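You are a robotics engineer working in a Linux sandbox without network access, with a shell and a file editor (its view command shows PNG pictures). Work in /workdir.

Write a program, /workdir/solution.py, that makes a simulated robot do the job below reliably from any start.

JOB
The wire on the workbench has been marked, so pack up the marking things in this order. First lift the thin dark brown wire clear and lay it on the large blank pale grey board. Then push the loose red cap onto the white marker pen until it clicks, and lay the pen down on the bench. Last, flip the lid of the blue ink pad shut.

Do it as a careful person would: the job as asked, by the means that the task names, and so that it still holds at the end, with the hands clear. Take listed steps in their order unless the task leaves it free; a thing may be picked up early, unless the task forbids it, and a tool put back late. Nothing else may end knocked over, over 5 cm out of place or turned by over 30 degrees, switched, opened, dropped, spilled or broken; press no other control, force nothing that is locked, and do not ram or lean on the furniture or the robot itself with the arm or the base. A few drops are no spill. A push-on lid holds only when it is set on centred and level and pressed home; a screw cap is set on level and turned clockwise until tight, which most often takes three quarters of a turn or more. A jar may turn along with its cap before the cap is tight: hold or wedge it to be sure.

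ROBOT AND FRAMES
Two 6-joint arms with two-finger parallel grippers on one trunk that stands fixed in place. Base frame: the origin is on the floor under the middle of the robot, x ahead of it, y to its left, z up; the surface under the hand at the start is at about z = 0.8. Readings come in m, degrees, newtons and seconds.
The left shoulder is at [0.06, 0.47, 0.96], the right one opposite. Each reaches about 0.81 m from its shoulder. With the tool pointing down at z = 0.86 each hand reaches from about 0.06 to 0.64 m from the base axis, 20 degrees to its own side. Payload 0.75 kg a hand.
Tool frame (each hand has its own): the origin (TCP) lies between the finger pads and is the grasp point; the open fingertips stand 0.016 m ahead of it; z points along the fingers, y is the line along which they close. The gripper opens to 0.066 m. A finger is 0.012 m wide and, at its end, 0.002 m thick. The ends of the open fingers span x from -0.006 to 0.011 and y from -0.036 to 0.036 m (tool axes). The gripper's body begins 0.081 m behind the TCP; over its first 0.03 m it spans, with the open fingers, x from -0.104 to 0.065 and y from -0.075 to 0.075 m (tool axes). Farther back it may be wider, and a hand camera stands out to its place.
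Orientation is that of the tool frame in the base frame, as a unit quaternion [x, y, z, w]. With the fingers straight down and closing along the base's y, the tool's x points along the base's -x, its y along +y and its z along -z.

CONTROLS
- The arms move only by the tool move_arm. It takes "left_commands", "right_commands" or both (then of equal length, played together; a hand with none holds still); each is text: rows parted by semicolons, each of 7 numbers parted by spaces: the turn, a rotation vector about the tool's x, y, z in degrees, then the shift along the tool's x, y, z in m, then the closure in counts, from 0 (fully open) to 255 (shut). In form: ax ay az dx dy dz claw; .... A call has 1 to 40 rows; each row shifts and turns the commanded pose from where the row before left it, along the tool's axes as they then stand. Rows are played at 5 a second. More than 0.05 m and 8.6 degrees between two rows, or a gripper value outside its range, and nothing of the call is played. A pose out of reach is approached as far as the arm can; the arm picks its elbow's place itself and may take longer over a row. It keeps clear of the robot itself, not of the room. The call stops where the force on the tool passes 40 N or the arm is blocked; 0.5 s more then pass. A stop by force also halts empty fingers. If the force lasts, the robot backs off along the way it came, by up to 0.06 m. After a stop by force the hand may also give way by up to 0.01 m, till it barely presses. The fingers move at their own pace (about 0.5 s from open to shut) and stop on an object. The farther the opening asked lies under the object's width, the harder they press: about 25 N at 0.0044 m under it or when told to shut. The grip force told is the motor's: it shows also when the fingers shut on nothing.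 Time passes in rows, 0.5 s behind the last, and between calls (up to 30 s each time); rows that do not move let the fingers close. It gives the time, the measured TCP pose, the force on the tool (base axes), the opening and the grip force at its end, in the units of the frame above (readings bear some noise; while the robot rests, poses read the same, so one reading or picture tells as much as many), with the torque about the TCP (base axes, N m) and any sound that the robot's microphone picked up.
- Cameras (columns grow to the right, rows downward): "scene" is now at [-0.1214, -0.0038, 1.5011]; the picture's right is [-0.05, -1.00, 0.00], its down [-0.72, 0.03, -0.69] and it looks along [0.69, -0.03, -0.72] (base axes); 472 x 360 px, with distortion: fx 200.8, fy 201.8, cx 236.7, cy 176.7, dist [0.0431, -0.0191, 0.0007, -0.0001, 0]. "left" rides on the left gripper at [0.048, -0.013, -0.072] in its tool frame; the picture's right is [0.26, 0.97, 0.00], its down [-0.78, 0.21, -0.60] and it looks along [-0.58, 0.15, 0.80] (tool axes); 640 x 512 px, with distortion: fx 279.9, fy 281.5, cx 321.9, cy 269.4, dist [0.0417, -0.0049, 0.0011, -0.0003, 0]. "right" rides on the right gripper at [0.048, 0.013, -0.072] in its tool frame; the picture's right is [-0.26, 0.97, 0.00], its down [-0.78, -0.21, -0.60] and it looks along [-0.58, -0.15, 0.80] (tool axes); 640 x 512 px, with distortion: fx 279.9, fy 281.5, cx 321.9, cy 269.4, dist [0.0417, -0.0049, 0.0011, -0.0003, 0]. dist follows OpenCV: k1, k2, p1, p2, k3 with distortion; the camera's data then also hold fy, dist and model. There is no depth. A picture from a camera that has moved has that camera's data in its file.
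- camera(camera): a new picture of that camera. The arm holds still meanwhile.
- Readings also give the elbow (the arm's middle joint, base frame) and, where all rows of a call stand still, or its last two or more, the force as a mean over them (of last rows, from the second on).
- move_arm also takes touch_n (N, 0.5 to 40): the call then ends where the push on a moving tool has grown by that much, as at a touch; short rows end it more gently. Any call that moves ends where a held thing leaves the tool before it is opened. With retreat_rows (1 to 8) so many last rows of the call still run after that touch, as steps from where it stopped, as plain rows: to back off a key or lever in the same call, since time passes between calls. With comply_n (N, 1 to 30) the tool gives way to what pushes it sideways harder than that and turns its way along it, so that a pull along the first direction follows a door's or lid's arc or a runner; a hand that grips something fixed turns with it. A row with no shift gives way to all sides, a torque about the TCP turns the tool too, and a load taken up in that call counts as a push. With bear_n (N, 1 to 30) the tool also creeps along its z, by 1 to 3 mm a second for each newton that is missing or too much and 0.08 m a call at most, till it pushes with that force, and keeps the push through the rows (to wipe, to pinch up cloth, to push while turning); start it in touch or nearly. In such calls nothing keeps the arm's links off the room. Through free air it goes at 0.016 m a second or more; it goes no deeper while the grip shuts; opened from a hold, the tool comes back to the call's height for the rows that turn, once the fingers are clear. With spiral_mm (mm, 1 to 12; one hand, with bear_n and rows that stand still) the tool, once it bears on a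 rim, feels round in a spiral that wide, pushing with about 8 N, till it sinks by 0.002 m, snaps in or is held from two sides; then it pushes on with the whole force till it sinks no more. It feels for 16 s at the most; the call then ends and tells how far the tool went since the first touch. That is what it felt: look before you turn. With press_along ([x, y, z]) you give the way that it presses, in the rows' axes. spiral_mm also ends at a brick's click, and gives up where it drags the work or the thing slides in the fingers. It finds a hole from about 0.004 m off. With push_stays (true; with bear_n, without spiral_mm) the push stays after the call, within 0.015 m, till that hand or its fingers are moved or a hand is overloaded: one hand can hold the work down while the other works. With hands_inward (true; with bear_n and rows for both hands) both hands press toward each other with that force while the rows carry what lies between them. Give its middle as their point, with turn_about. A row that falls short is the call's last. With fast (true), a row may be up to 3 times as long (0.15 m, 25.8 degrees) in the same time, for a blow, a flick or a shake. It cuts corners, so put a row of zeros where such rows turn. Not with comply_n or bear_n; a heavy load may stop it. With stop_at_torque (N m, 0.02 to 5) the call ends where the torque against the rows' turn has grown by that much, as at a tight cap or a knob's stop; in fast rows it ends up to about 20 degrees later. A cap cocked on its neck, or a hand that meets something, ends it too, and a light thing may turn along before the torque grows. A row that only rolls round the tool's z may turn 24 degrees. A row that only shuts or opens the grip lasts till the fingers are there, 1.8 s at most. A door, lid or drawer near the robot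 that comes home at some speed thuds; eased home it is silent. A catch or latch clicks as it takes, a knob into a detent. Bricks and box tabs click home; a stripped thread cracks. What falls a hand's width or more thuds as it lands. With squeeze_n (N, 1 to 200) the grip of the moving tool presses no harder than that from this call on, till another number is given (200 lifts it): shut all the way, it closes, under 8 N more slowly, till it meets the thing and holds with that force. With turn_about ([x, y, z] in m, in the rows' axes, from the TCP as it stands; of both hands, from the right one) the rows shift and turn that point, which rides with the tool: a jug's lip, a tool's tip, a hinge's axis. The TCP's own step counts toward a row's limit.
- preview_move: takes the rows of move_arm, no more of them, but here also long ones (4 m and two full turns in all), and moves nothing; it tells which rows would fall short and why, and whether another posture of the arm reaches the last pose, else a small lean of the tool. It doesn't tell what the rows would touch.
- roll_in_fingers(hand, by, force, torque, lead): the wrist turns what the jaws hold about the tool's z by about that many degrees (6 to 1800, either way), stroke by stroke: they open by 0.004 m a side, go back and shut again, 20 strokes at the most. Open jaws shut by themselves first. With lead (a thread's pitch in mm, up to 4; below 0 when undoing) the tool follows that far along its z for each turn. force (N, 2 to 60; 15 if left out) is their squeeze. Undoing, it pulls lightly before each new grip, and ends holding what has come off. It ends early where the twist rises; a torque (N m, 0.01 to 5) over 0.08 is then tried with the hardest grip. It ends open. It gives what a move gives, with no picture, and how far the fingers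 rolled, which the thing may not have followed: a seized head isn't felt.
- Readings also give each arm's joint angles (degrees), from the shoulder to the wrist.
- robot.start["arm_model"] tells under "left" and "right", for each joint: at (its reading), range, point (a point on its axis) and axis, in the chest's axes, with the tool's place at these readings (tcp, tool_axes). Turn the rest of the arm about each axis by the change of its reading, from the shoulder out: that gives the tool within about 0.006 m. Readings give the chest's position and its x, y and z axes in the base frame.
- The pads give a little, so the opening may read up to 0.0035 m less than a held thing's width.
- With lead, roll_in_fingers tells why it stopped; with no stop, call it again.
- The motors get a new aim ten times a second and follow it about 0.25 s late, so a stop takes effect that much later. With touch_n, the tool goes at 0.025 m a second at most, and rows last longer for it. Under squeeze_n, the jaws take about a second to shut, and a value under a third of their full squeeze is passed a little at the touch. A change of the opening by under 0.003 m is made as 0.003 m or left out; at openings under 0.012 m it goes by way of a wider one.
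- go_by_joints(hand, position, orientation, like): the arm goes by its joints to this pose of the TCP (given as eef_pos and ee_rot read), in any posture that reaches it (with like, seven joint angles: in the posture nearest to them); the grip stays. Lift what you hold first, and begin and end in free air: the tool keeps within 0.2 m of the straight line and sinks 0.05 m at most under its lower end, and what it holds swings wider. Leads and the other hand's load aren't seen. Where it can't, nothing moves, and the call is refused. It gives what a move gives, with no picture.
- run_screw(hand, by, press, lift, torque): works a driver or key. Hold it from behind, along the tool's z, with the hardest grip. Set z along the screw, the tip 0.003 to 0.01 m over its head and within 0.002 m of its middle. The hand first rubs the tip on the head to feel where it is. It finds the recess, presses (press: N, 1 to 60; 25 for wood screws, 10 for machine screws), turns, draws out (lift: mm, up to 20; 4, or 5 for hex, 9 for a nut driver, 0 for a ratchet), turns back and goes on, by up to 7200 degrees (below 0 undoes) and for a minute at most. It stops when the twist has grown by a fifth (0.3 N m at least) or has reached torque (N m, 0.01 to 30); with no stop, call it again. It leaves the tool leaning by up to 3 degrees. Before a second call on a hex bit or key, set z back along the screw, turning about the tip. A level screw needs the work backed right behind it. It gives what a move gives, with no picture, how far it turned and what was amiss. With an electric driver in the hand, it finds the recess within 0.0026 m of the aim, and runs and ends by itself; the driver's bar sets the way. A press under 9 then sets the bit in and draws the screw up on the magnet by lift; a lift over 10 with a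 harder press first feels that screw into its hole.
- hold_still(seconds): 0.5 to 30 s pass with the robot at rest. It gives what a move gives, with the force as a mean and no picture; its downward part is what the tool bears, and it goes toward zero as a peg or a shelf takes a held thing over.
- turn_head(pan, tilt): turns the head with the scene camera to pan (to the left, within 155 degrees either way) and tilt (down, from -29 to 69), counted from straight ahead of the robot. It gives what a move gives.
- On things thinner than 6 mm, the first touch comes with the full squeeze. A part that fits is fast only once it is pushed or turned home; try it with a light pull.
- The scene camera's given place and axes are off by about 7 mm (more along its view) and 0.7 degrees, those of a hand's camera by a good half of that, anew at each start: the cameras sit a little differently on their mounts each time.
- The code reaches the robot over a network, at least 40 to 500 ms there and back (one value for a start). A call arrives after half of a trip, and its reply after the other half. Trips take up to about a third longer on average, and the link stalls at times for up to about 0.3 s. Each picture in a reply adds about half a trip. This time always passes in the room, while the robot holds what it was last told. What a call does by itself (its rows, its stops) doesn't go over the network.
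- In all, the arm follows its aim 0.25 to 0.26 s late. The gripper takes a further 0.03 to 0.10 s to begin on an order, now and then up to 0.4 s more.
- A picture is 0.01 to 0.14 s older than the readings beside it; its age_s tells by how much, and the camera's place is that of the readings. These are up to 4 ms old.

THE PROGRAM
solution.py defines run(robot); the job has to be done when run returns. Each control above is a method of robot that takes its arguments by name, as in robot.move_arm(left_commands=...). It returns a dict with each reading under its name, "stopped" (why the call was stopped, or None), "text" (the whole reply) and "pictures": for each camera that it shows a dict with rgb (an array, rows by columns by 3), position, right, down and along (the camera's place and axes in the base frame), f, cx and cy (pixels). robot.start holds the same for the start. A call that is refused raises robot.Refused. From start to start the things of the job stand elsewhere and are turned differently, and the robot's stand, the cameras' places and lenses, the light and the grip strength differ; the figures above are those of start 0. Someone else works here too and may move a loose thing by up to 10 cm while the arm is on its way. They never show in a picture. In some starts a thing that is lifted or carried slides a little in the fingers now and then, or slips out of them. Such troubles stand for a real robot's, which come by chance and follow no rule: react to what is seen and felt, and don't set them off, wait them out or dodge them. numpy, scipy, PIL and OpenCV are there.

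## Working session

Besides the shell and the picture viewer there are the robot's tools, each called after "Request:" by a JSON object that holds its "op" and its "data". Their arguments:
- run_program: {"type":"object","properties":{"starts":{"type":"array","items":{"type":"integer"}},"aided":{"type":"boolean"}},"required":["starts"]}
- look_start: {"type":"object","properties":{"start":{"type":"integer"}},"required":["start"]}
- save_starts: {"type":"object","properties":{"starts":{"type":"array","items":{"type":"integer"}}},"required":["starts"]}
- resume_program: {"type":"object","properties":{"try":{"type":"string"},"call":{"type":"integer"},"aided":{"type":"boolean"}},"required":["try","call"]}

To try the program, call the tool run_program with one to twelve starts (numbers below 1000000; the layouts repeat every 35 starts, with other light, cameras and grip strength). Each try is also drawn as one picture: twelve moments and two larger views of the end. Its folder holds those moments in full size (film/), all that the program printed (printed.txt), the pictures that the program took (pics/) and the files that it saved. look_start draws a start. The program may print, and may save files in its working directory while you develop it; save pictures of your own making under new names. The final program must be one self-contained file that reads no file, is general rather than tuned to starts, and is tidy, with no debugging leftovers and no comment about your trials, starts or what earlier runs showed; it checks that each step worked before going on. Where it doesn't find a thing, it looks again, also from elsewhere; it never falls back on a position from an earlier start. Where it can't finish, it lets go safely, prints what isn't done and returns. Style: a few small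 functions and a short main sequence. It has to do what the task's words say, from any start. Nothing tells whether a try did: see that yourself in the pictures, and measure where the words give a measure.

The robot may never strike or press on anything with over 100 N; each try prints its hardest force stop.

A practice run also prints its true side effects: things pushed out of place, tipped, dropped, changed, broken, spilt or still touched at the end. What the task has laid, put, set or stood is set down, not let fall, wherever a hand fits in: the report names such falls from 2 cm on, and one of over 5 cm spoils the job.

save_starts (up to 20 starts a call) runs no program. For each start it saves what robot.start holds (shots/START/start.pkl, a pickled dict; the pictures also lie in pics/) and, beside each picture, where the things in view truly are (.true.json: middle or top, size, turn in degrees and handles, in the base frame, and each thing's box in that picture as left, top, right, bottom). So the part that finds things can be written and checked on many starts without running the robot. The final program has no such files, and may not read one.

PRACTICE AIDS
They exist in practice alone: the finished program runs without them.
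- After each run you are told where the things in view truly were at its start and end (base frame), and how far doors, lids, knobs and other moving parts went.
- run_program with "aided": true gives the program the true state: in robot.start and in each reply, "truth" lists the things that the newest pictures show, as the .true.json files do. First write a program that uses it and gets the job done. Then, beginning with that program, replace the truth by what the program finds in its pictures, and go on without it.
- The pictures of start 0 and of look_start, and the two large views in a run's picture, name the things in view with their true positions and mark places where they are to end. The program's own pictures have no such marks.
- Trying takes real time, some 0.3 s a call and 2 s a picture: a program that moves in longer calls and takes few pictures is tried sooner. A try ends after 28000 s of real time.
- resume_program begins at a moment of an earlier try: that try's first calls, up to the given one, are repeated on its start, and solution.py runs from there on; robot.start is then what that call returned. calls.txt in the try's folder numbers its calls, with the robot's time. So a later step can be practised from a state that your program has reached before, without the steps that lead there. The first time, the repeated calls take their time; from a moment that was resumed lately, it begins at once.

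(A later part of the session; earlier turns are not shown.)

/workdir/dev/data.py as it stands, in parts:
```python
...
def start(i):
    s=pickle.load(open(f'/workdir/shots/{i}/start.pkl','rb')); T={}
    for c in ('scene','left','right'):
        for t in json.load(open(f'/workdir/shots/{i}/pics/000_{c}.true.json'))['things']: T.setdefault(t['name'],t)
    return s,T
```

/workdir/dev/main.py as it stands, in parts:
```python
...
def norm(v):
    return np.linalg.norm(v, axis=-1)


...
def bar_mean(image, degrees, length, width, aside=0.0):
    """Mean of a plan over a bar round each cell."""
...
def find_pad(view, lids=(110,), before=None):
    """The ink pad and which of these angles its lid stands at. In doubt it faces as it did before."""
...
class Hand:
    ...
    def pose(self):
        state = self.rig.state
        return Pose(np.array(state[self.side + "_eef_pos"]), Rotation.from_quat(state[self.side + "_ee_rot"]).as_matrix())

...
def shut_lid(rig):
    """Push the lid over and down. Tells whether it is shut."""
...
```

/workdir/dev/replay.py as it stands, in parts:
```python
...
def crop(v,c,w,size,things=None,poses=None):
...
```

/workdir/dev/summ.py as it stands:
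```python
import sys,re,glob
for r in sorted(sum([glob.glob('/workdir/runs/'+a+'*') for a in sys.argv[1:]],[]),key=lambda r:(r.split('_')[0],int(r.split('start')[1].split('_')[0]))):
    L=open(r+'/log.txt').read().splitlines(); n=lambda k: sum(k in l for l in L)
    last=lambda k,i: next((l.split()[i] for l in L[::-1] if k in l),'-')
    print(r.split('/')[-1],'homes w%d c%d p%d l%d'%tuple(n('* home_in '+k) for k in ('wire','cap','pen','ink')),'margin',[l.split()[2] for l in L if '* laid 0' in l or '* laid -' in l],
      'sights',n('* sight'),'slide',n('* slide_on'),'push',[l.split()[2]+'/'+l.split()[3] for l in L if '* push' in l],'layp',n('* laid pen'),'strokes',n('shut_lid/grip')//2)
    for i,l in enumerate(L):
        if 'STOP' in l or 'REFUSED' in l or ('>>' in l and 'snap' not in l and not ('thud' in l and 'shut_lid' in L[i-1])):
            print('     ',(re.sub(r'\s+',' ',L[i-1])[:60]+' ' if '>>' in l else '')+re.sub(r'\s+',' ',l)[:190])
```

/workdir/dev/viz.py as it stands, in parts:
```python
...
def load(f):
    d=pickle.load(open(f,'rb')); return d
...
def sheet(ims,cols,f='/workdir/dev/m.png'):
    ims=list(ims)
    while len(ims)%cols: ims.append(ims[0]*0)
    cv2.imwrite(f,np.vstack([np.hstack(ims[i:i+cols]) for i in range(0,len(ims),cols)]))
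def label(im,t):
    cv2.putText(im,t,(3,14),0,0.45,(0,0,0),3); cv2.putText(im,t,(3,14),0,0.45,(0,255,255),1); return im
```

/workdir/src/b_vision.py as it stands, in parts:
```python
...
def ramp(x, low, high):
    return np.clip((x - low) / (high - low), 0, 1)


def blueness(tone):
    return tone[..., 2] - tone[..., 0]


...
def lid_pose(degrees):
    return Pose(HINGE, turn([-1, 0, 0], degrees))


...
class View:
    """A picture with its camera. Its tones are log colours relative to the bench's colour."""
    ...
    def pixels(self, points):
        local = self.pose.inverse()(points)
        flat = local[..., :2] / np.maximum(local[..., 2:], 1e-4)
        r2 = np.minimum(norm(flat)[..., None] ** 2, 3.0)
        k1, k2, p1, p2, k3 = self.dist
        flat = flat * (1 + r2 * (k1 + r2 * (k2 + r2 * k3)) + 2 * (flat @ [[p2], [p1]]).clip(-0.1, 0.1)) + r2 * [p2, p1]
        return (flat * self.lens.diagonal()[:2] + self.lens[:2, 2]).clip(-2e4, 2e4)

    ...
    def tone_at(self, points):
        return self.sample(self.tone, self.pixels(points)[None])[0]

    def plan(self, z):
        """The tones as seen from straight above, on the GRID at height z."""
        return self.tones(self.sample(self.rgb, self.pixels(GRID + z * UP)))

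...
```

Request:
{"op": "run_program", "data": {"starts": [51,45,76,77]}}

```text
start 51: the program ran to its end; ended at 225 s after 153 calls; force stops 0; side effects: none; picture: runs/021_start51/film.png
truly, at the start (base frame, m): brown wire middle [0.524, -0.032, 0.803]; blank backing board middle [0.418, 0.343, 0.801], turned -1.0 degrees; marker pen middle [0.299, -0.18, 0.809], turned -90.0 degrees; ink pad lid middle [0.359, -0.336, 0.84], turned to 110.1 degrees (shut 0.0, open 179.0); marker cap middle [0.33, -0.05, 0.82], turned -90.0 degrees; ink pad middle [0.402, -0.302, 0.807], turned 128.0 degrees; staple gun middle [0.426, -0.466, 0.811], turned -73.0 degrees; staple gun lever middle [0.382, -0.468, 0.811], turned to -0.0 degrees (shut 0.0, open 26.0); magazine catch middle [0.456, -0.529, 0.811], turned to -0.0 degrees (shut 0.0, open 28.0); board offcut middle [0.419, -0.593, 0.776], turned -90.0 degrees; packing tape roll middle [0.411, -0.638, 0.799], turned -90.0 degrees; moulding chip middle [0.458, -0.625, 0.777], turned -90.0 degrees
truly, at the end (base frame, m): brown wire middle [0.407, 0.329, 0.806]; blank backing board middle [0.418, 0.343, 0.801], turned -1.0 degrees; marker pen middle [0.323, -0.18, 0.809], turned -90.0 degrees; ink pad lid middle [0.402, -0.301, 0.814], turned to -0.0 degrees (shut 0.0, open 179.0); staple gun lever middle [0.382, -0.468, 0.811], turned to -0.0 degrees (shut 0.0, open 26.0); staple gun middle [0.426, -0.466, 0.811], turned -73.0 degrees; magazine catch middle [0.456, -0.529, 0.811], turned to -0.0 degrees (shut 0.0, open 28.0); staple magazine middle [0.462, -0.486, 0.811], slid to 0.0003 (shut 0.0, open 0.09); packing tape roll middle [0.411, -0.638, 0.799], turned -90.0 degrees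; board offcut middle [0.419, -0.593, 0.776], turned -90.0 degrees; board offcut middle [0.493, -0.483, 0.801], turned -90.0 degrees; ink pad middle [0.402, -0.301, 0.807], turned 129.0 degrees; marker cap middle [0.269, -0.18, 0.809], turned 90.0 degrees; staple box middle [0.563, -0.618, 0.789], turned 179.0 degrees; foam board strip middle [0.463, -0.773, 0.777], turned -37.0 degrees; foam board strip middle [0.457, -0.789, 0.782], turned -37.0 degrees
truly, parts that move: ink pad lid turns from 0 (shut) to 179 (open) degrees: 110.1 at the start, -0 to 110.1 on the way, -0 at the end; staple gun lever turns from 0 (shut) to 26 (open) degrees: -0 at the start, -0 to -0 on the way, -0 at the end; magazine catch turns from 0 (shut) to 28 (open) degrees: -0 at the start, -0 to -0 on the way, -0 at the end; staple magazine slides from 0 (shut) to 90 (open) mm: 0.3 at the start, 0.3 to 0.3 on the way, 0.3 at the end

start 45: the program ran to its end; ended at 222 s after 163 calls; force stops 0; side effects: none; picture: runs/021_start45/film.png
truly, at the start (base frame, m): brown wire middle [0.574, -0.032, 0.803]; blank backing board middle [0.486, 0.28, 0.801], turned 109.0 degrees; marker pen middle [0.349, -0.18, 0.809], turned -90.0 degrees; ink pad lid middle [0.452, -0.14, 0.84], turned to 110.1 degrees (shut 0.0, open 179.0); marker cap middle [0.38, -0.05, 0.82], turned -90.0 degrees; ink pad middle [0.504, -0.124, 0.807], turned 107.0 degrees; staple gun middle [0.476, -0.466, 0.811], turned -73.0 degrees; staple gun lever middle [0.432, -0.468, 0.811], turned to -0.0 degrees (shut 0.0, open 26.0); magazine catch middle [0.506, -0.529, 0.811], turned to -0.0 degrees (shut 0.0, open 28.0)
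truly, at the end (base frame, m): brown wire middle [0.484, 0.324, 0.806]; blank backing board middle [0.493, 0.282, 0.801], turned 108.0 degrees; marker pen middle [0.364, -0.184, 0.809], turned -90.0 degrees; ink pad lid middle [0.504, -0.125, 0.814], turned to -0.0 degrees (shut 0.0, open 179.0); staple gun lever middle [0.432, -0.468, 0.811], turned to -0.0 degrees (shut 0.0, open 26.0); staple gun middle [0.476, -0.466, 0.811], turned -73.0 degrees; magazine catch middle [0.506, -0.529, 0.811], turned to -0.0 degrees (shut 0.0, open 28.0); staple magazine middle [0.512, -0.486, 0.811], slid to 0.0003 (shut 0.0, open 0.09); packing tape roll middle [0.461, -0.638, 0.799], turned -90.0 degrees; board offcut middle [0.469, -0.593, 0.776], turned -90.0 degrees; board offcut middle [0.543, -0.483, 0.801], turned -90.0 degrees; marker cap middle [0.31, -0.183, 0.809], turned 90.0 degrees; board offcut middle [0.137, -0.695, 0.701], turned -90.0 degrees; staple box middle [0.613, -0.618, 0.789], turned 179.0 degrees; foam board strip middle [0.513, -0.773, 0.777], turned -37.0 degrees; foam board strip middle [0.472, -0.81, 0.782], turned -37.0 degrees
truly, parts that move: ink pad lid turns from 0 (shut) to 179 (open) degrees: 110.1 at the start, -0 to 110.1 on the way, -0 at the end; staple gun lever turns from 0 (shut) to 26 (open) degrees: -0 at the start, -0 to -0 on the way, -0 at the end; magazine catch turns from 0 (shut) to 28 (open) degrees: -0 at the start, -0 to -0 on the way, -0 at the end; staple magazine slides from 0 (shut) to 90 (open) mm: 0.3 at the start, 0.3 to 0.3 on the way, 0.3 at the end

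start 76: the program ran to its end; ended at 423 s after 265 calls; force stops 0; side effects: none; picture: runs/021_start76/film.png
truly, at the start (base frame, m): brown wire middle [0.524, -0.032, 0.803]; blank backing board middle [0.56, 0.272, 0.801], turned -83.0 degrees; marker pen middle [0.299, -0.18, 0.809], turned -90.0 degrees; ink pad lid middle [0.457, -0.341, 0.84], turned to 110.1 degrees (shut 0.0, open 179.0); ink pad middle [0.484, -0.293, 0.807], turned 151.0 degrees; staple gun middle [0.426, -0.466, 0.811], turned -73.0 degrees; staple gun lever middle [0.382, -0.468, 0.811], turned to -0.0 degrees (shut 0.0, open 26.0); marker cap middle [0.33, -0.05, 0.82], turned -90.0 degrees; staple magazine middle [0.462, -0.486, 0.811], slid to 0.0003 (shut 0.0, open 0.09); board offcut middle [0.493, -0.483, 0.801], turned -90.0 degrees; magazine catch middle [0.456, -0.529, 0.811], turned to -0.0 degrees (shut 0.0, open 28.0); board offcut middle [0.419, -0.593, 0.776], turned -90.0 degrees; packing tape roll middle [0.411, -0.638, 0.799], turned -90.0 degrees; moulding chip middle [0.458, -0.625, 0.777], turned -90.0 degrees; staple box middle [0.563, -0.618, 0.789], turned 179.0 degrees; moulding length middle [0.665, -0.549, 0.782], turned -1.0 degrees
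truly, at the end (base frame, m): brown wire middle [0.554, 0.287, 0.806]; blank backing board middle [0.553, 0.27, 0.801], turned -83.0 degrees; marker pen middle [0.324, -0.18, 0.809], turned -90.0 degrees; ink pad lid middle [0.485, -0.291, 0.814], turned to -0.0 degrees (shut 0.0, open 179.0); staple gun lever middle [0.382, -0.468, 0.811], turned to -0.0 degrees (shut 0.0, open 26.0); staple gun middle [0.426, -0.466, 0.811], turned -73.0 degrees; magazine catch middle [0.456, -0.529, 0.811], turned to -0.0 degrees (shut 0.0, open 28.0); staple magazine middle [0.462, -0.486, 0.811], slid to 0.0003 (shut 0.0, open 0.09); packing tape roll middle [0.411, -0.638, 0.799], turned -90.0 degrees; board offcut middle [0.419, -0.593, 0.776], turned -90.0 degrees; board offcut middle [0.493, -0.483, 0.801], turned -90.0 degrees; marker cap middle [0.27, -0.18, 0.809], turned 90.0 degrees; staple box middle [0.563, -0.618, 0.789], turned 179.0 degrees; foam board strip middle [0.463, -0.773, 0.777], turned -37.0 degrees; foam board strip middle [0.457, -0.789, 0.782], turned -37.0 degrees; foam board strip middle [0.422, -0.81, 0.782], turned -37.0 degrees
truly, parts that move: ink pad lid turns from 0 (shut) to 179 (open) degrees: 110.1 at the start, -0 to 110.1 on the way, -0 at the end; staple gun lever turns from 0 (shut) to 26 (open) degrees: -0 at the start, -0 to -0 on the way, -0 at the end; staple magazine slides from 0 (shut) to 90 (open) mm: 0.3 at the start, 0.3 to 0.3 on the way, 0.3 at the end; magazine catch turns from 0 (shut) to 28 (open) degrees: -0 at the start, -0 to -0 on the way, -0 at the end

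start 77: the program ran to its end; ended at 179 s after 149 calls; force stops 0; side effects: none; picture: runs/021_start77/film.png
truly, at the start (base frame, m): brown wire middle [0.524, 0.018, 0.803]; blank backing board middle [0.638, 0.284, 0.801], turned -110.0 degrees; marker pen middle [0.299, -0.13, 0.809], turned -90.0 degrees; ink pad lid middle [0.556, -0.223, 0.84], turned to 110.1 degrees (shut 0.0, open 179.0); marker cap middle [0.33, 0.0, 0.82], turned -90.0 degrees; staple gun middle [0.426, -0.416, 0.811], turned -73.0 degrees; staple gun lever middle [0.382, -0.418, 0.811], turned to -0.0 degrees (shut 0.0, open 26.0); staple magazine middle [0.462, -0.436, 0.811], slid to 0.0003 (shut 0.0, open 0.09); board offcut middle [0.493, -0.433, 0.801], turned -90.0 degrees; magazine catch middle [0.456, -0.479, 0.811], turned to -0.0 degrees (shut 0.0, open 28.0); ink pad middle [0.599, -0.257, 0.807], turned 51.0 degrees; board offcut middle [0.419, -0.543, 0.776], turned -90.0 degrees; packing tape roll middle [0.411, -0.588, 0.799], turned -90.0 degrees; moulding chip middle [0.458, -0.575, 0.777], turned -90.0 degrees
truly, at the end (base frame, m): brown wire middle [0.641, 0.29, 0.806]; blank backing board middle [0.638, 0.289, 0.801], turned -110.0 degrees; marker pen middle [0.322, -0.13, 0.809], turned -90.0 degrees; ink pad lid middle [0.6, -0.257, 0.814], turned to -0.0 degrees (shut 0.0, open 179.0); staple gun lever middle [0.382, -0.418, 0.811], turned to -0.0 degrees (shut 0.0, open 26.0); packing tape roll middle [0.411, -0.588, 0.799], turned -90.0 degrees; staple gun middle [0.426, -0.416, 0.811], turned -73.0 degrees; magazine catch middle [0.456, -0.479, 0.811], turned to -0.0 degrees (shut 0.0, open 28.0); board offcut middle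 [0.419, -0.543, 0.776], turned -90.0 degrees; staple magazine middle [0.462, -0.436, 0.811], slid to 0.0003 (shut 0.0, open 0.09); board offcut middle [0.493, -0.433, 0.801], turned -90.0 degrees; staple box middle [0.563, -0.568, 0.789], turned 179.0 degrees; foam board strip middle [0.463, -0.723, 0.777], turned -37.0 degrees; foam board strip middle [0.422, -0.76, 0.782], turned -37.0 degrees; foam board strip middle [0.457, -0.739, 0.782], turned -37.0 degrees; foam board strip middle [0.443, -0.758, 0.777], turned -37.0 degrees
truly, parts that move: ink pad lid turns from 0 (shut) to 179 (open) degrees: 110.1 at the start, -0 to 110.1 on the way, -0 at the end; staple gun lever turns from 0 (shut) to 26 (open) degrees: -0 at the start, -0 to -0 on the way, -0 at the end; staple magazine slides from 0 (shut) to 90 (open) mm: 0.3 at the start, 0.3 to 0.3 on the way, 0.3 at the end; magazine catch turns from 0 (shut) to 28 (open) degrees: -0 at the start, -0 to -0 on the way, -0 at the end
```

```bash
cd /workdir; python3 dev/summ.py 021; cat runs/021_*/printed.txt; grep -h "\* \(expect\|sight\|slide_on\|push\)" runs/021_start77/log.txt runs/021_start45/log.txt | cut -c6-90
```

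```text
021_start45 homes w5 c2 p2 l4 margin ['0.0363'] sights 5 slide 4 push ['8/-26.6000'] layp 1 strokes 1
021_start51 homes w2 c2 p2 l2 margin ['0.0622'] sights 5 slide 3 push ['8/-25.0000', '12/-26.2000'] layp 1 strokes 1
021_start76 homes w2 c2 p14 l2 margin ['0.0622'] sights 4 slide 3 push ['8/-25.8000', '12/-27.4000'] layp 4 strokes 1
       REFUSED go_by_joints attempt/cap_pen/bring_together/take_pen/home_in/travel it found no way there; nothing moved
      #54 t86.9 home_in/travel/go R [ 0.4239 -0.032 0.9697] F[-11.  >> right hand out of reach, approached as far as the arm can: row 21 (row 21: joint 6 at its end (1 is at the shoulder); short by 0.023 m and 6.0 degrees)
      #55 t88.0 home_in/travel/go R [ 0.4249 -0.0301 0.9687] F[-11  >> right hand out of reach, approached as far as the arm can: row 1 (row 1: joint 6 at its end (1 is at the shoulder); short by 0.019 m and 5.0 degrees)
021_start77 homes w2 c2 p2 l2 margin ['0.0328'] sights 4 slide 4 push ['8/-26.1000'] layp 1 strokes 1
 expect [-2.3  0.5  0.8] gap 44.5 tilt 2.1
 sight 2.7688 [0.78 0.64] [-3.3 13.5 -0. ] gap 52.8 tilt 3.9 
 expect [ 1.9  4.3 -0.8] gap 30.5 tilt 1.0
 sight 2.8014 [0.74 0.49] [ 1.4  3.1 -0.7] gap 30.8 tilt 1.6 
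 expect [ 0.1 -0.  -0. ] gap 7.8 tilt 1.1
 sight 2.1882 [0.74 0.46] [-0.4 -1.2  0.2] gap 7.9 tilt 1.2 
 expect [-0.4  0.1  0.2] gap -2.5 tilt 1.3
 sight 1.3109 [0.73 0.44] [-0.3 -0.9  0.1] gap -2.5 tilt 1.3 
 slide_on [-0.3 -0.4  0.1] gap -4.3 tilt 0.9
 slide_on [-0.8 -1.3  0.3] gap -7.2 tilt 1.0
 slide_on [-0.4 -1.5  0.2] gap -7.4 tilt 1.3
 slide_on [ 0.8  1.5 -0.3] gap -15.7 tilt 1.5
 push 8 -26.1000 heard: snap
 expect [ 3.7  6.6 -1.4] gap 58.7 tilt 1.2
 sight 1.9444 [0.41 0.7 ] [17.7 -7.5 -5.3] gap 63.5 tilt 0.8 
 expect [ 3.   3.7 -1. ] gap 26.3 tilt 0.5
 sight 2.6320 [0.59 0.72] [ 1.9  4.9 -0.5] gap 19.7 tilt 2.1 
 expect [-1.8 -2.1  0.6] gap 22.5 tilt 0.8
 sight 2.8287 [0.63 0.62] [-1.3 -2.5  0.4] gap 21.8 tilt 1.6 
 expect [-0.4  0.6  0.1] gap 9.0 tilt 1.2
 sight 2.3794 [0.78 0.62] [ 0.8  1.1 -0.3] gap 9.5 tilt 1.0 
 expect [ 0.6 -0.1 -0.2] gap -2.5 tilt 0.8
 sight 1.3147 [0.68 0.52] [ 0.4  1.1 -0.2] gap -3.2 tilt 0.9 
 slide_on [ 0.1 -0.1 -0. ] gap -3.1 tilt 0.8
 slide_on [-0.8 -1.4  0.3] gap -6.9 tilt 1.0
 slide_on [-0.6 -1.1  0.2] gap -11.3 tilt 1.0
 slide_on [-0.7  0.3  0.2] gap -16.0 tilt 0.8
 push 8 -26.6000 heard: snap
```

```bash
cd /workdir; grep -n "\* \(find_pen\|pen\|laid pen\|feel\)\|REFUSED" runs/021_start76/log.txt | cut -c1-170 | head -60; grep "\* \(home_in\|track\|find_pad\|wire \)" runs/021_start45/log.txt | cut -c1-170
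```

```text
97:    * pen [p[0.5203 0.1175 0.8091] z[-0.978 -0.208  0.   ]] {}
98:   REFUSED go_by_joints attempt/cap_pen/bring_together/take_pen/home_in/travel it found no way there; nothing moved
104:    * find_pen 1.1222 0.6211
105:    * pen [p[ 0.3048 -0.1897  0.8056] z[-1.     0.     0.006]] {}
109:    * find_pen 1.2012 0.7011
110:    * pen [p[ 0.3031 -0.1886  0.805 ] z[-1.    -0.018 -0.009]] {}
115:    * find_pen 1.2888 1.0017
116:    * pen [p[ 0.3013 -0.1844  0.8078] z[-0.999 -0.032 -0.02 ]] {}
128:    * feel left 0.9676 [p[0.0063 0.001  0.0069] z[-0.334 -0.035 -0.942]] [p[0.0052 0.0006 0.0061] z[-0.29   0.012 -0.957]]
130:    * feel right 1.2116 [p[0.003 0.    0.007] z[-1.    -0.002  0.018]] [p[ 0.0017 -0.0003  0.0073] z[-1.     0.001  0.005]]
189:    * feel right 0.7404 [p[ 0.0016 -0.0003  0.0073] z[-1.     0.001  0.011]] [p[ 0.0016 -0.0004  0.0076] z[-1.     0.004  0.025]]
207:    * laid pen [p[ 0.3263 -0.1844  0.8078] z[-0.999 -0.032 -0.02 ]] [p[ 0.4796 -0.25    0.8091] z[-0.866  0.5    0.   ]] {}
211:    * pen [p[ 0.4796 -0.25    0.8091] z[-0.866  0.5    0.   ]] {}
215:    * find_pen 0.8603 0.5298
216:    * pen [p[ 0.3275 -0.1912  0.805 ] z[-1.    -0.014  0.004]] {}
221:    * find_pen 1.1436 0.6885
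222:    * pen [p[ 0.3321 -0.1894  0.8059] z[-1.    -0.018  0.005]] {}
227:    * find_pen 1.0576 0.9778
228:    * pen [p[ 0.3294 -0.185   0.8078] z[-0.999 -0.026 -0.032]] {}
242:    * feel right 1.0952 [p[0.003 0.    0.007] z[-1.     0.004  0.03 ]] [p[ 0.002  -0.0003  0.0074] z[-1.     0.004  0.002]]
259:    * laid pen [p[ 0.3263 -0.1844  0.8078] z[-0.999 -0.032 -0.02 ]] [p[ 0.4796 -0.25    0.8091] z[-0.866  0.5    0.   ]] {}
263:    * pen [p[ 0.4796 -0.25    0.8091] z[-0.866  0.5    0.   ]] {}
267:    * find_pen 0.9143 0.5973
268:    * pen [p[ 0.3318 -0.1937  0.8104] z[-1.    -0.008  0.01 ]] {}
273:    * find_pen 1.1010 0.6159
274:    * pen [p[ 0.3287 -0.1884  0.8059] z[-1.    -0.015  0.002]] {}
279:    * find_pen 1.0387 0.9733
280:    * pen [p[ 0.3234 -0.1844  0.8074] z[-0.999 -0.021 -0.046]] {}
294:    * feel right 1.1015 [p[0.003 0.    0.007] z[-0.999  0.005  0.044]] [p[ 0.0053 -0.0003  0.0074] z[-1.     0.008  0.008]]
311:    * laid pen [p[ 0.3263 -0.1844  0.8078] z[-0.999 -0.032 -0.02 ]] [p[ 0.4796 -0.25    0.8091] z[-0.866  0.5    0.   ]] {}
315:    * pen [p[ 0.4796 -0.25    0.8091] z[-0.866  0.5    0.   ]] {}
319:    * find_pen 0.7809 0.4334
320:    * pen [p[ 0.3274 -0.1938  0.8068] z[-1.    -0.006 -0.002]] {}
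325:    * find_pen 0.2631 0.2594
331:    * pen [p[ 0.4796 -0.25    0.8091] z[-0.866  0.5    0.   ]] {}
335:    * find_pen 0.8437 0.5384
336:    * pen [p[ 0.332  -0.1957  0.8106] z[-1.    -0.004 -0.001]] {}
341:    * find_pen 1.1065 0.6192
342:    * pen [p[ 0.3296 -0.1908  0.806 ] z[-1.    -0.012  0.003]] {}
347:    * find_pen 1.1271 0.9824
348:    * pen [p[ 0.3275 -0.1863  0.8077] z[-0.999 -0.022 -0.029]] {}
361:    * feel right 1.1053 [p[0.003 0.    0.007] z[-1.     0.002  0.027]] [p[ 0.0005 -0.0003  0.0075] z[-1.    -0.008  0.008]]
378:    * laid pen [p[ 0.3263 -0.1844  0.8078] z[-0.999 -0.032 -0.02 ]] [p[ 0.328  -0.17    0.8091] z[-1. -0.  0.]] {}
    * find_pad 0.7124 [p[ 0.5058 -0.1169  0.8   ] z[0. 0. 1.]] 110.0000 110 {} {}
    * find_pad 0.6850 [p[ 0.5076 -0.1198  0.8   ] z[0. 0. 1.]] 96.0000 110 {} {}
    * wire [ 0.5751 -0.0249  0.803 ] {}
    * track 0.4482 [ 0.002 -0.028  0.   ]
    * wire [ 0.5949 -0.0827  0.803 ] {}
    * home_in wire 0.1200 [p[ 0.5547 -0.0214  0.8188] z[ 0.481 -0.427 -0.766]] [p[ 0.5599 -0.0511  0.8188] z[ 0.534 -0.463 -0.707]]
    * track 0.3887 [-0.002  0.004  0.   ]
    * wire [ 0.5929 -0.0787  0.803 ] {}
    * home_in wire 0.0400 [p[ 0.5599 -0.0511  0.8188] z[ 0.534 -0.463 -0.707]] [p[ 0.5417 -0.0345  0.8188] z[ 0.423 -0.484 -0.766]]
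    * track 0.4780 [0.002 0.004 0.   ]
    * wire [ 0.5962 -0.0792  0.803 ] {}
    * home_in wire 0.0400 [p[ 0.5417 -0.0345  0.8188] z[ 0.423 -0.484 -0.766]] [p[ 0.5616 -0.0477  0.8188] z[ 0.567 -0.423 -0.707]]
    * track 0.3658 [-0.008  0.     0.   ]
    * wire [ 0.5882 -0.0792  0.803 ] {}
    * home_in wire 0.0400 [p[ 0.5616 -0.0477  0.8188] z[ 0.567 -0.423 -0.707]] [p[ 0.5359 -0.0307  0.8188] z[ 0.378 -0.432 -0.819]]
    * track 0.5281 [0.006 0.004 0.   ]
    * wire [ 0.5942 -0.0752  0.803 ] {}
    * home_in wire 0.0400 [p[ 0.5359 -0.0307  0.8188] z[ 0.378 -0.432 -0.819]] [p[ 0.5474 -0.0324  0.8188] z[ 0.451 -0.458 -0.766]]
    * find_pad 0.7068 [p[ 0.5067 -0.1176  0.8   ] z[0. 0. 1.]] 104.0000 110 {} {}
    * find_pad 0.6983 [p[ 0.5069 -0.1178  0.8   ] z[0. 0. 1.]] 104.0000 110 {} {}
    * find_pad 0.6910 [p[ 0.5073 -0.1176  0.8   ] z[0. 0. 1.]] 104.0000 110 {} {}
    * home_in cap 0.1200 [p[ 0.3796 -0.047   0.8284] z[ 0.136 -0.22  -0.966]] [p[ 0.3875 -0.0734  0.8259] z[ 0.218 -0.362 -0.906]]
    * home_in cap 0.0400 [p[ 0.3875 -0.0734  0.8259] z[ 0.218 -0.362 -0.906]] [p[ 0.378  -0.0669  0.8325] z[ 0.174 -0.294 -0.94 ]]
    * find_pad 0.7111 [p[ 0.5052 -0.1171  0.8   ] z[0. 0. 1.]] 114.0000 110 {} {}
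    * home_in pen 0.1200 [p[ 0.356 -0.178  0.818] z[ 0.  0. -1.]] [p[ 0.3426 -0.1707  0.818 ] z[ 0.  0. -1.]]
    * home_in pen 0.0400 [p[ 0.3426 -0.1707  0.818 ] z[ 0.  0. -1.]] [p[ 0.3446 -0.1739  0.818 ] z[ 0.  0. -1.]]
    * find_pad 0.3075 [p[ 0.4948 -0.102   0.8   ] z[0. 0. 1.]] 82.0000 110 {} {}
    * find_pad 0.7119 [p[ 0.5069 -0.1182  0.8   ] z[0. 0. 1.]] 104.0000 110 {} {}
    * find_pad 0.7113 [p[ 0.5069 -0.118   0.8   ] z[0. 0. 1.]] 104.0000 110 {} {}
    * find_pad 0.6984 [p[ 0.5026 -0.1254  0.8   ] z[0. 0. 1.]] -60.0000 0 {} {}
    * find_pad 0.8263 [p[ 0.4955 -0.1155  0.8   ] z[0. 0. 1.]] -78.0000 0 {} {}
    * home_in ink pad 0.1200 [p[ 0.5156 -0.1179  0.9   ] z[ 0.358  0.279 -0.891]] [p[ 0.5101 -0.1124  0.9   ] z[ 0.315  0.257 -0.914]]
    * find_pad 0.8920 [p[ 0.502  -0.1148  0.8   ] z[0. 0. 1.]] 106.0000 110 {} {}
    * home_in ink pad 0.1200 [p[ 0.5101 -0.1124  0.9   ] z[ 0.315  0.257 -0.914]] [p[ 0.4876 -0.1189  0.9   ] z[ 0.081  0.065 -0.995]]
    * find_pad 0.8626 [p[ 0.4998 -0.1154  0.8   ] z[0. 0. 1.]] 106.0000 110 {} {}
    * home_in ink pad 0.1200 [p[ 0.4876 -0.1189  0.9   ] z[ 0.081  0.065 -0.995]] [p[ 0.4854 -0.1196  0.9   ] z[ 0.041  0.033 -0.999]]
    * find_pad 0.8824 [p[ 0.4998 -0.1169  0.8   ] z[0. 0. 1.]] 108.0000 110 {} {}
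    * home_in ink pad 0.0400 [p[ 0.4854 -0.1196  0.9   ] z[ 0.041  0.033 -0.999]] [p[ 0.4855 -0.1216  0.9   ] z[ 0.041  0.033 -0.999]]
    * find_pad 0.9321 [p[ 0.5021 -0.1156  0.8   ] z[0. 0. 1.]] 106.0000 0 {} {}
```

```bash
cd /workdir/dev; ls ../runs/021_start76/*.pkl | sed -n '13,17p;27,32p' | xargs -n1 basename | tr '\n' ' '; echo; ls ../runs/021_start45/*.pkl | tail -7 | xargs -n1 basename | tr '\n' ' '; cat > t_hp.py <<'E'
from replay import *
ims=[]
for f in sys.argv[1:]:
    v=View(load(f)['pic'])
    if 'scene' in f: ims.append(label(crop(v,v.pixels(np.array([.45,-.1,.8])),170,426),f[-30:-4]))
    else: ims.append(label(crop(v,np.array([320,256]),512,426),f[-30:-4]))
sheet(ims,3)
E
python3 t_hp.py $(ls ../runs/021_start76/*scene*.pkl | sed -n '7p;9p') $(ls ../runs/021_start45/*.pkl | tail -6 | head -4)
```

```text
013_scene_overview.pkl 014_right_home_in.pkl 015_right_home_in.pkl 016_right_home_in.pkl 017_left_feel.pkl 027_scene_overview.pkl 028_right_feel.pkl 029_scene_overview.pkl 030_scene_overview.pkl 031_right_home_in.pkl 032_right_home_in.pkl 
033_scene_overview.pkl 034_scene_overview.pkl 035_right_home_in.pkl 036_right_home_in.pkl 037_right_home_in.pkl 038_right_home_in.pkl 039_right_shut_lid.pkl 
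```

View /workdir/dev/m.png

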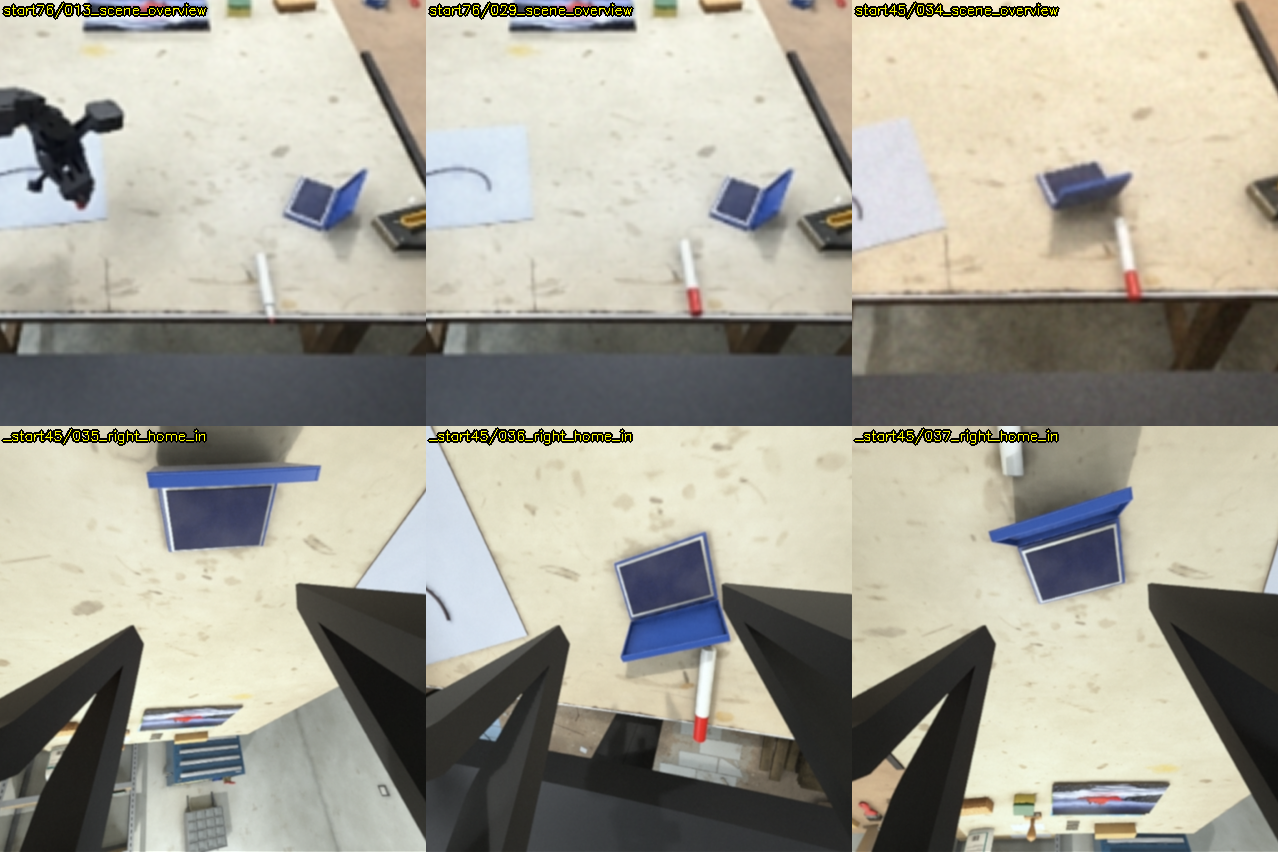

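```bash
cd /workdir/dev; cat data.py t_pad.py; ls ../shots | wc -l; cat > t_felt.py <<'E'
from replay import *
for f in sorted(glob.glob('../runs/0[12][16]_*/*_scene_*.pkl')):
    if not f.split('/')[-1].startswith('003'): continue
    v=View(load(f)['pic']); p=find_pad(v)
    print(f[8:19],'head felt',v.tone_at(p.pose([[0,-.015,.012]]))[0].round(2),'lid',v.tone_at(p.pose(lid_pose(110)([[0,-.055,.004]])))[0].round(2),end=' ')
    g=sorted(glob.glob(f.rsplit('/',1)[0]+'/*_right_shut_lid.pkl'))
    if g:
        v=View(load(g[-1])['pic']); q=find_pad(v,(0,)); print('shut',v.tone_at(q.pose([[0,0,.016]]))[0].round(2),end=' ')
        g=sorted(glob.glob(f.rsplit('/',1)[0]+'/*_right_home_in.pkl')); v=View(load(g[-1])['pic']); q=find_pad(v,(110,),p); print('felt',v.tone_at(q.pose([[0,-.015,.012]]))[0].round(2),end='')
    print()
E
python3 t_felt.py
```

```text
import pickle,json,numpy as np
def start(i):
    s=pickle.load(open(f'/workdir/shots/{i}/start.pkl','rb')); T={}
    for c in ('scene','left','right'):
        for t in json.load(open(f'/workdir/shots/{i}/pics/000_{c}.true.json'))['things']: T.setdefault(t['name'],t)
    return s,T
from viz import *; from data import *
import time
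wrap=lambda a,m:(a+m/2)%m-m/2
res={'scene':[],'right':[]}
for i in range(35):
    s,T=start(i)
    for c in res:
        v=View(s['pictures'][c]); mask=blob(v,is_blue,BENCH+.02,1.5e-3,.025)
        if mask is None: print(i,c,'none'); continue
        ds=np.arange(0,360,5)
        sc=np.array([match(v,mask,ink_pad(110),Pose(BENCH*UP,turn(UP,d)))[0] for d in ds])
        e=abs(wrap(ds-T['ink pad']['yaw'],360))
        res[c].append('%d:%.0f/%.0f/%.0f'%(i,e[sc.argmax()],100*sc[e<15].max(),100*sc[e>35].max()))
for c in res: print(c,' '.join(res[c]))
35
016_start37 head felt [-0.94 -0.82 -0.4 ] lid [-1.36 -1.1  -0.56] shut [-0.57 -0.4   0.08] felt [-1.13 -1.04 -0.64]
016_start45 head felt [-0.93 -0.89 -0.57] lid [-1.18 -1.06 -0.61] shut [-0.76 -0.52  0.04] felt [-1.12 -1.05 -0.65]
016_start51 head felt [-1.1  -1.01 -0.65] lid [-0.83 -0.72 -0.37] 
016_start60 head felt [-1.07 -0.99 -0.63] lid [-1.66 -1.38 -0.76] shut [-1.08 -0.68 -0.  ] felt [-1.17 -1.08 -0.66]
016_start63 head felt [-0.92 -0.84 -0.52] lid [-1.4  -1.12 -0.46] shut [-0.99 -0.63 -0.01] felt [-1.14 -1.06 -0.67]
021_start45 head felt [-0.93 -0.89 -0.57] lid [-1.2  -1.07 -0.63] shut [-0.78 -0.53  0.03] felt [-1.12 -1.06 -0.65]
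021_start51 head felt [-1.1  -1.   -0.65] lid [-0.79 -0.66 -0.29] shut [-0.92 -0.64 -0.03] felt [-1.21 -1.13 -0.7 ]
021_start76 head felt [-0.97 -0.89 -0.56] lid [-0.94 -0.7  -0.18] shut [-0.92 -0.62 -0.02] felt [-1.21 -1.12 -0.69]
021_start77 head felt [-0.79 -0.64 -0.22] lid [-1.29 -1.04 -0.48] shut [-0.74 -0.51  0.04] felt [-1.21 -1.13 -0.69]
```

```bash
cd /workdir/dev; cat > t_pen2.py <<'E'
from replay import *; from data import *
import re
def cases():
    for i in range(35):
        s,T=start(i); 
        if 'marker pen' in T and i%2==0: yield 's%d'%i,View(s['pictures']['scene']),np.array(T['marker pen']['centre'])
    for r in sorted(glob.glob('../runs/0[12][16]_*')):
        if not glob.glob(r+'/*shut_lid.pkl'): continue
        L=open(r+'/log.txt').read().splitlines(); pen=[l for l in L if '* laid pen' in l][0]; pen=np.array(re.findall(r'-?\d\.\d+',pen)[:3],float)
        want=[]; 
        for l in L:
            if 'PIC' in l and ' scene ' in l and ('take_pen' in l or 'lay_pen/search' in l or 'take_cap' in l): want.append(int(l.split()[2]))
        for n in want[:4]: yield r[8:]+'/%d'%n,View(load(glob.glob(r+'/%03d_*'%n)[0])['pic']),pen-[.012,0,0]
def score_maps(view,var):
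    tone = view.plan(BENCH + PEN_RADIUS)
    light = tone.mean(-1) > -0.8
    blue = np.clip(blueness(tone), 0, 0.15)
    white = blue * light * (blueness(tone) < 0.36)
    busy = np.where(light, blue, var[0])
    if var[1]: white=white*ramp(tone.mean(-1),-0.7,-0.3); busy=np.maximum(blue,var[0]*ramp(-tone.mean(-1),0.5,0.9))
    return np.max([bar_mean(white, d, 0.09, 0.013) - np.maximum(*(bar_mean(busy, d, 0.09, 0.008, a) for a in (-0.02, 0.02))) for d in range(0,180,6)],0)
V=[(0.07,0),(0.15,0),(0.15,1),(0.25,1)]; R={v:[] for v in V}
for n,v,p in cases():
    d=norm((GRID-p)[...,:2])
    for var in V:
        m=score_maps(v,var); R[var].append((m[d<.04].max(),m[d>.09].max(),n))
for var in V:
    a=np.array([r[:2] for r in R[var]]); print(var,len(a),'true min/med %.3f %.3f false med/max %.3f %.3f'%(a[:,0].min(),np.median(a[:,0]),np.median(a[:,1]),a[:,1].max()),' '.join('%s:%.3f/%.3f'%(r[2],r[0],r[1]) for r in sorted(R[var],key=lambda r:r[0]-r[1])[:5]))
E
time python3 t_pen2.py
```

```text
(0.07, 0) 46 true min/med 0.055 0.121 false med/max 0.074 0.083 021_start76/13:0.072/0.080 021_start76/29:0.055/0.061 021_start76/30:0.055/0.062 021_start76/10:0.057/0.062 s22:0.061/0.064
(0.15, 0) 46 true min/med 0.055 0.120 false med/max 0.034 0.078 021_start76/30:0.055/0.028 021_start76/29:0.055/0.027 021_start76/10:0.057/0.026 016_start50/29:0.109/0.076 s22:0.061/0.026
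(0.15, 1) 46 true min/med 0.055 0.120 false med/max 0.030 0.078 016_start50/29:0.073/0.068 016_start50/15:0.088/0.065 016_start50/11:0.091/0.065 021_start76/30:0.055/0.025 021_start76/29:0.055/0.024
(0.25, 1) 46 true min/med 0.052 0.120 false med/max 0.029 0.078 016_start50/29:0.052/0.067 016_start50/15:0.069/0.064 016_start50/11:0.072/0.065 021_start76/30:0.055/0.025 021_start76/29:0.055/0.024
real	2m34.132s
user	2m33.847s
sys	0m0.263s
```

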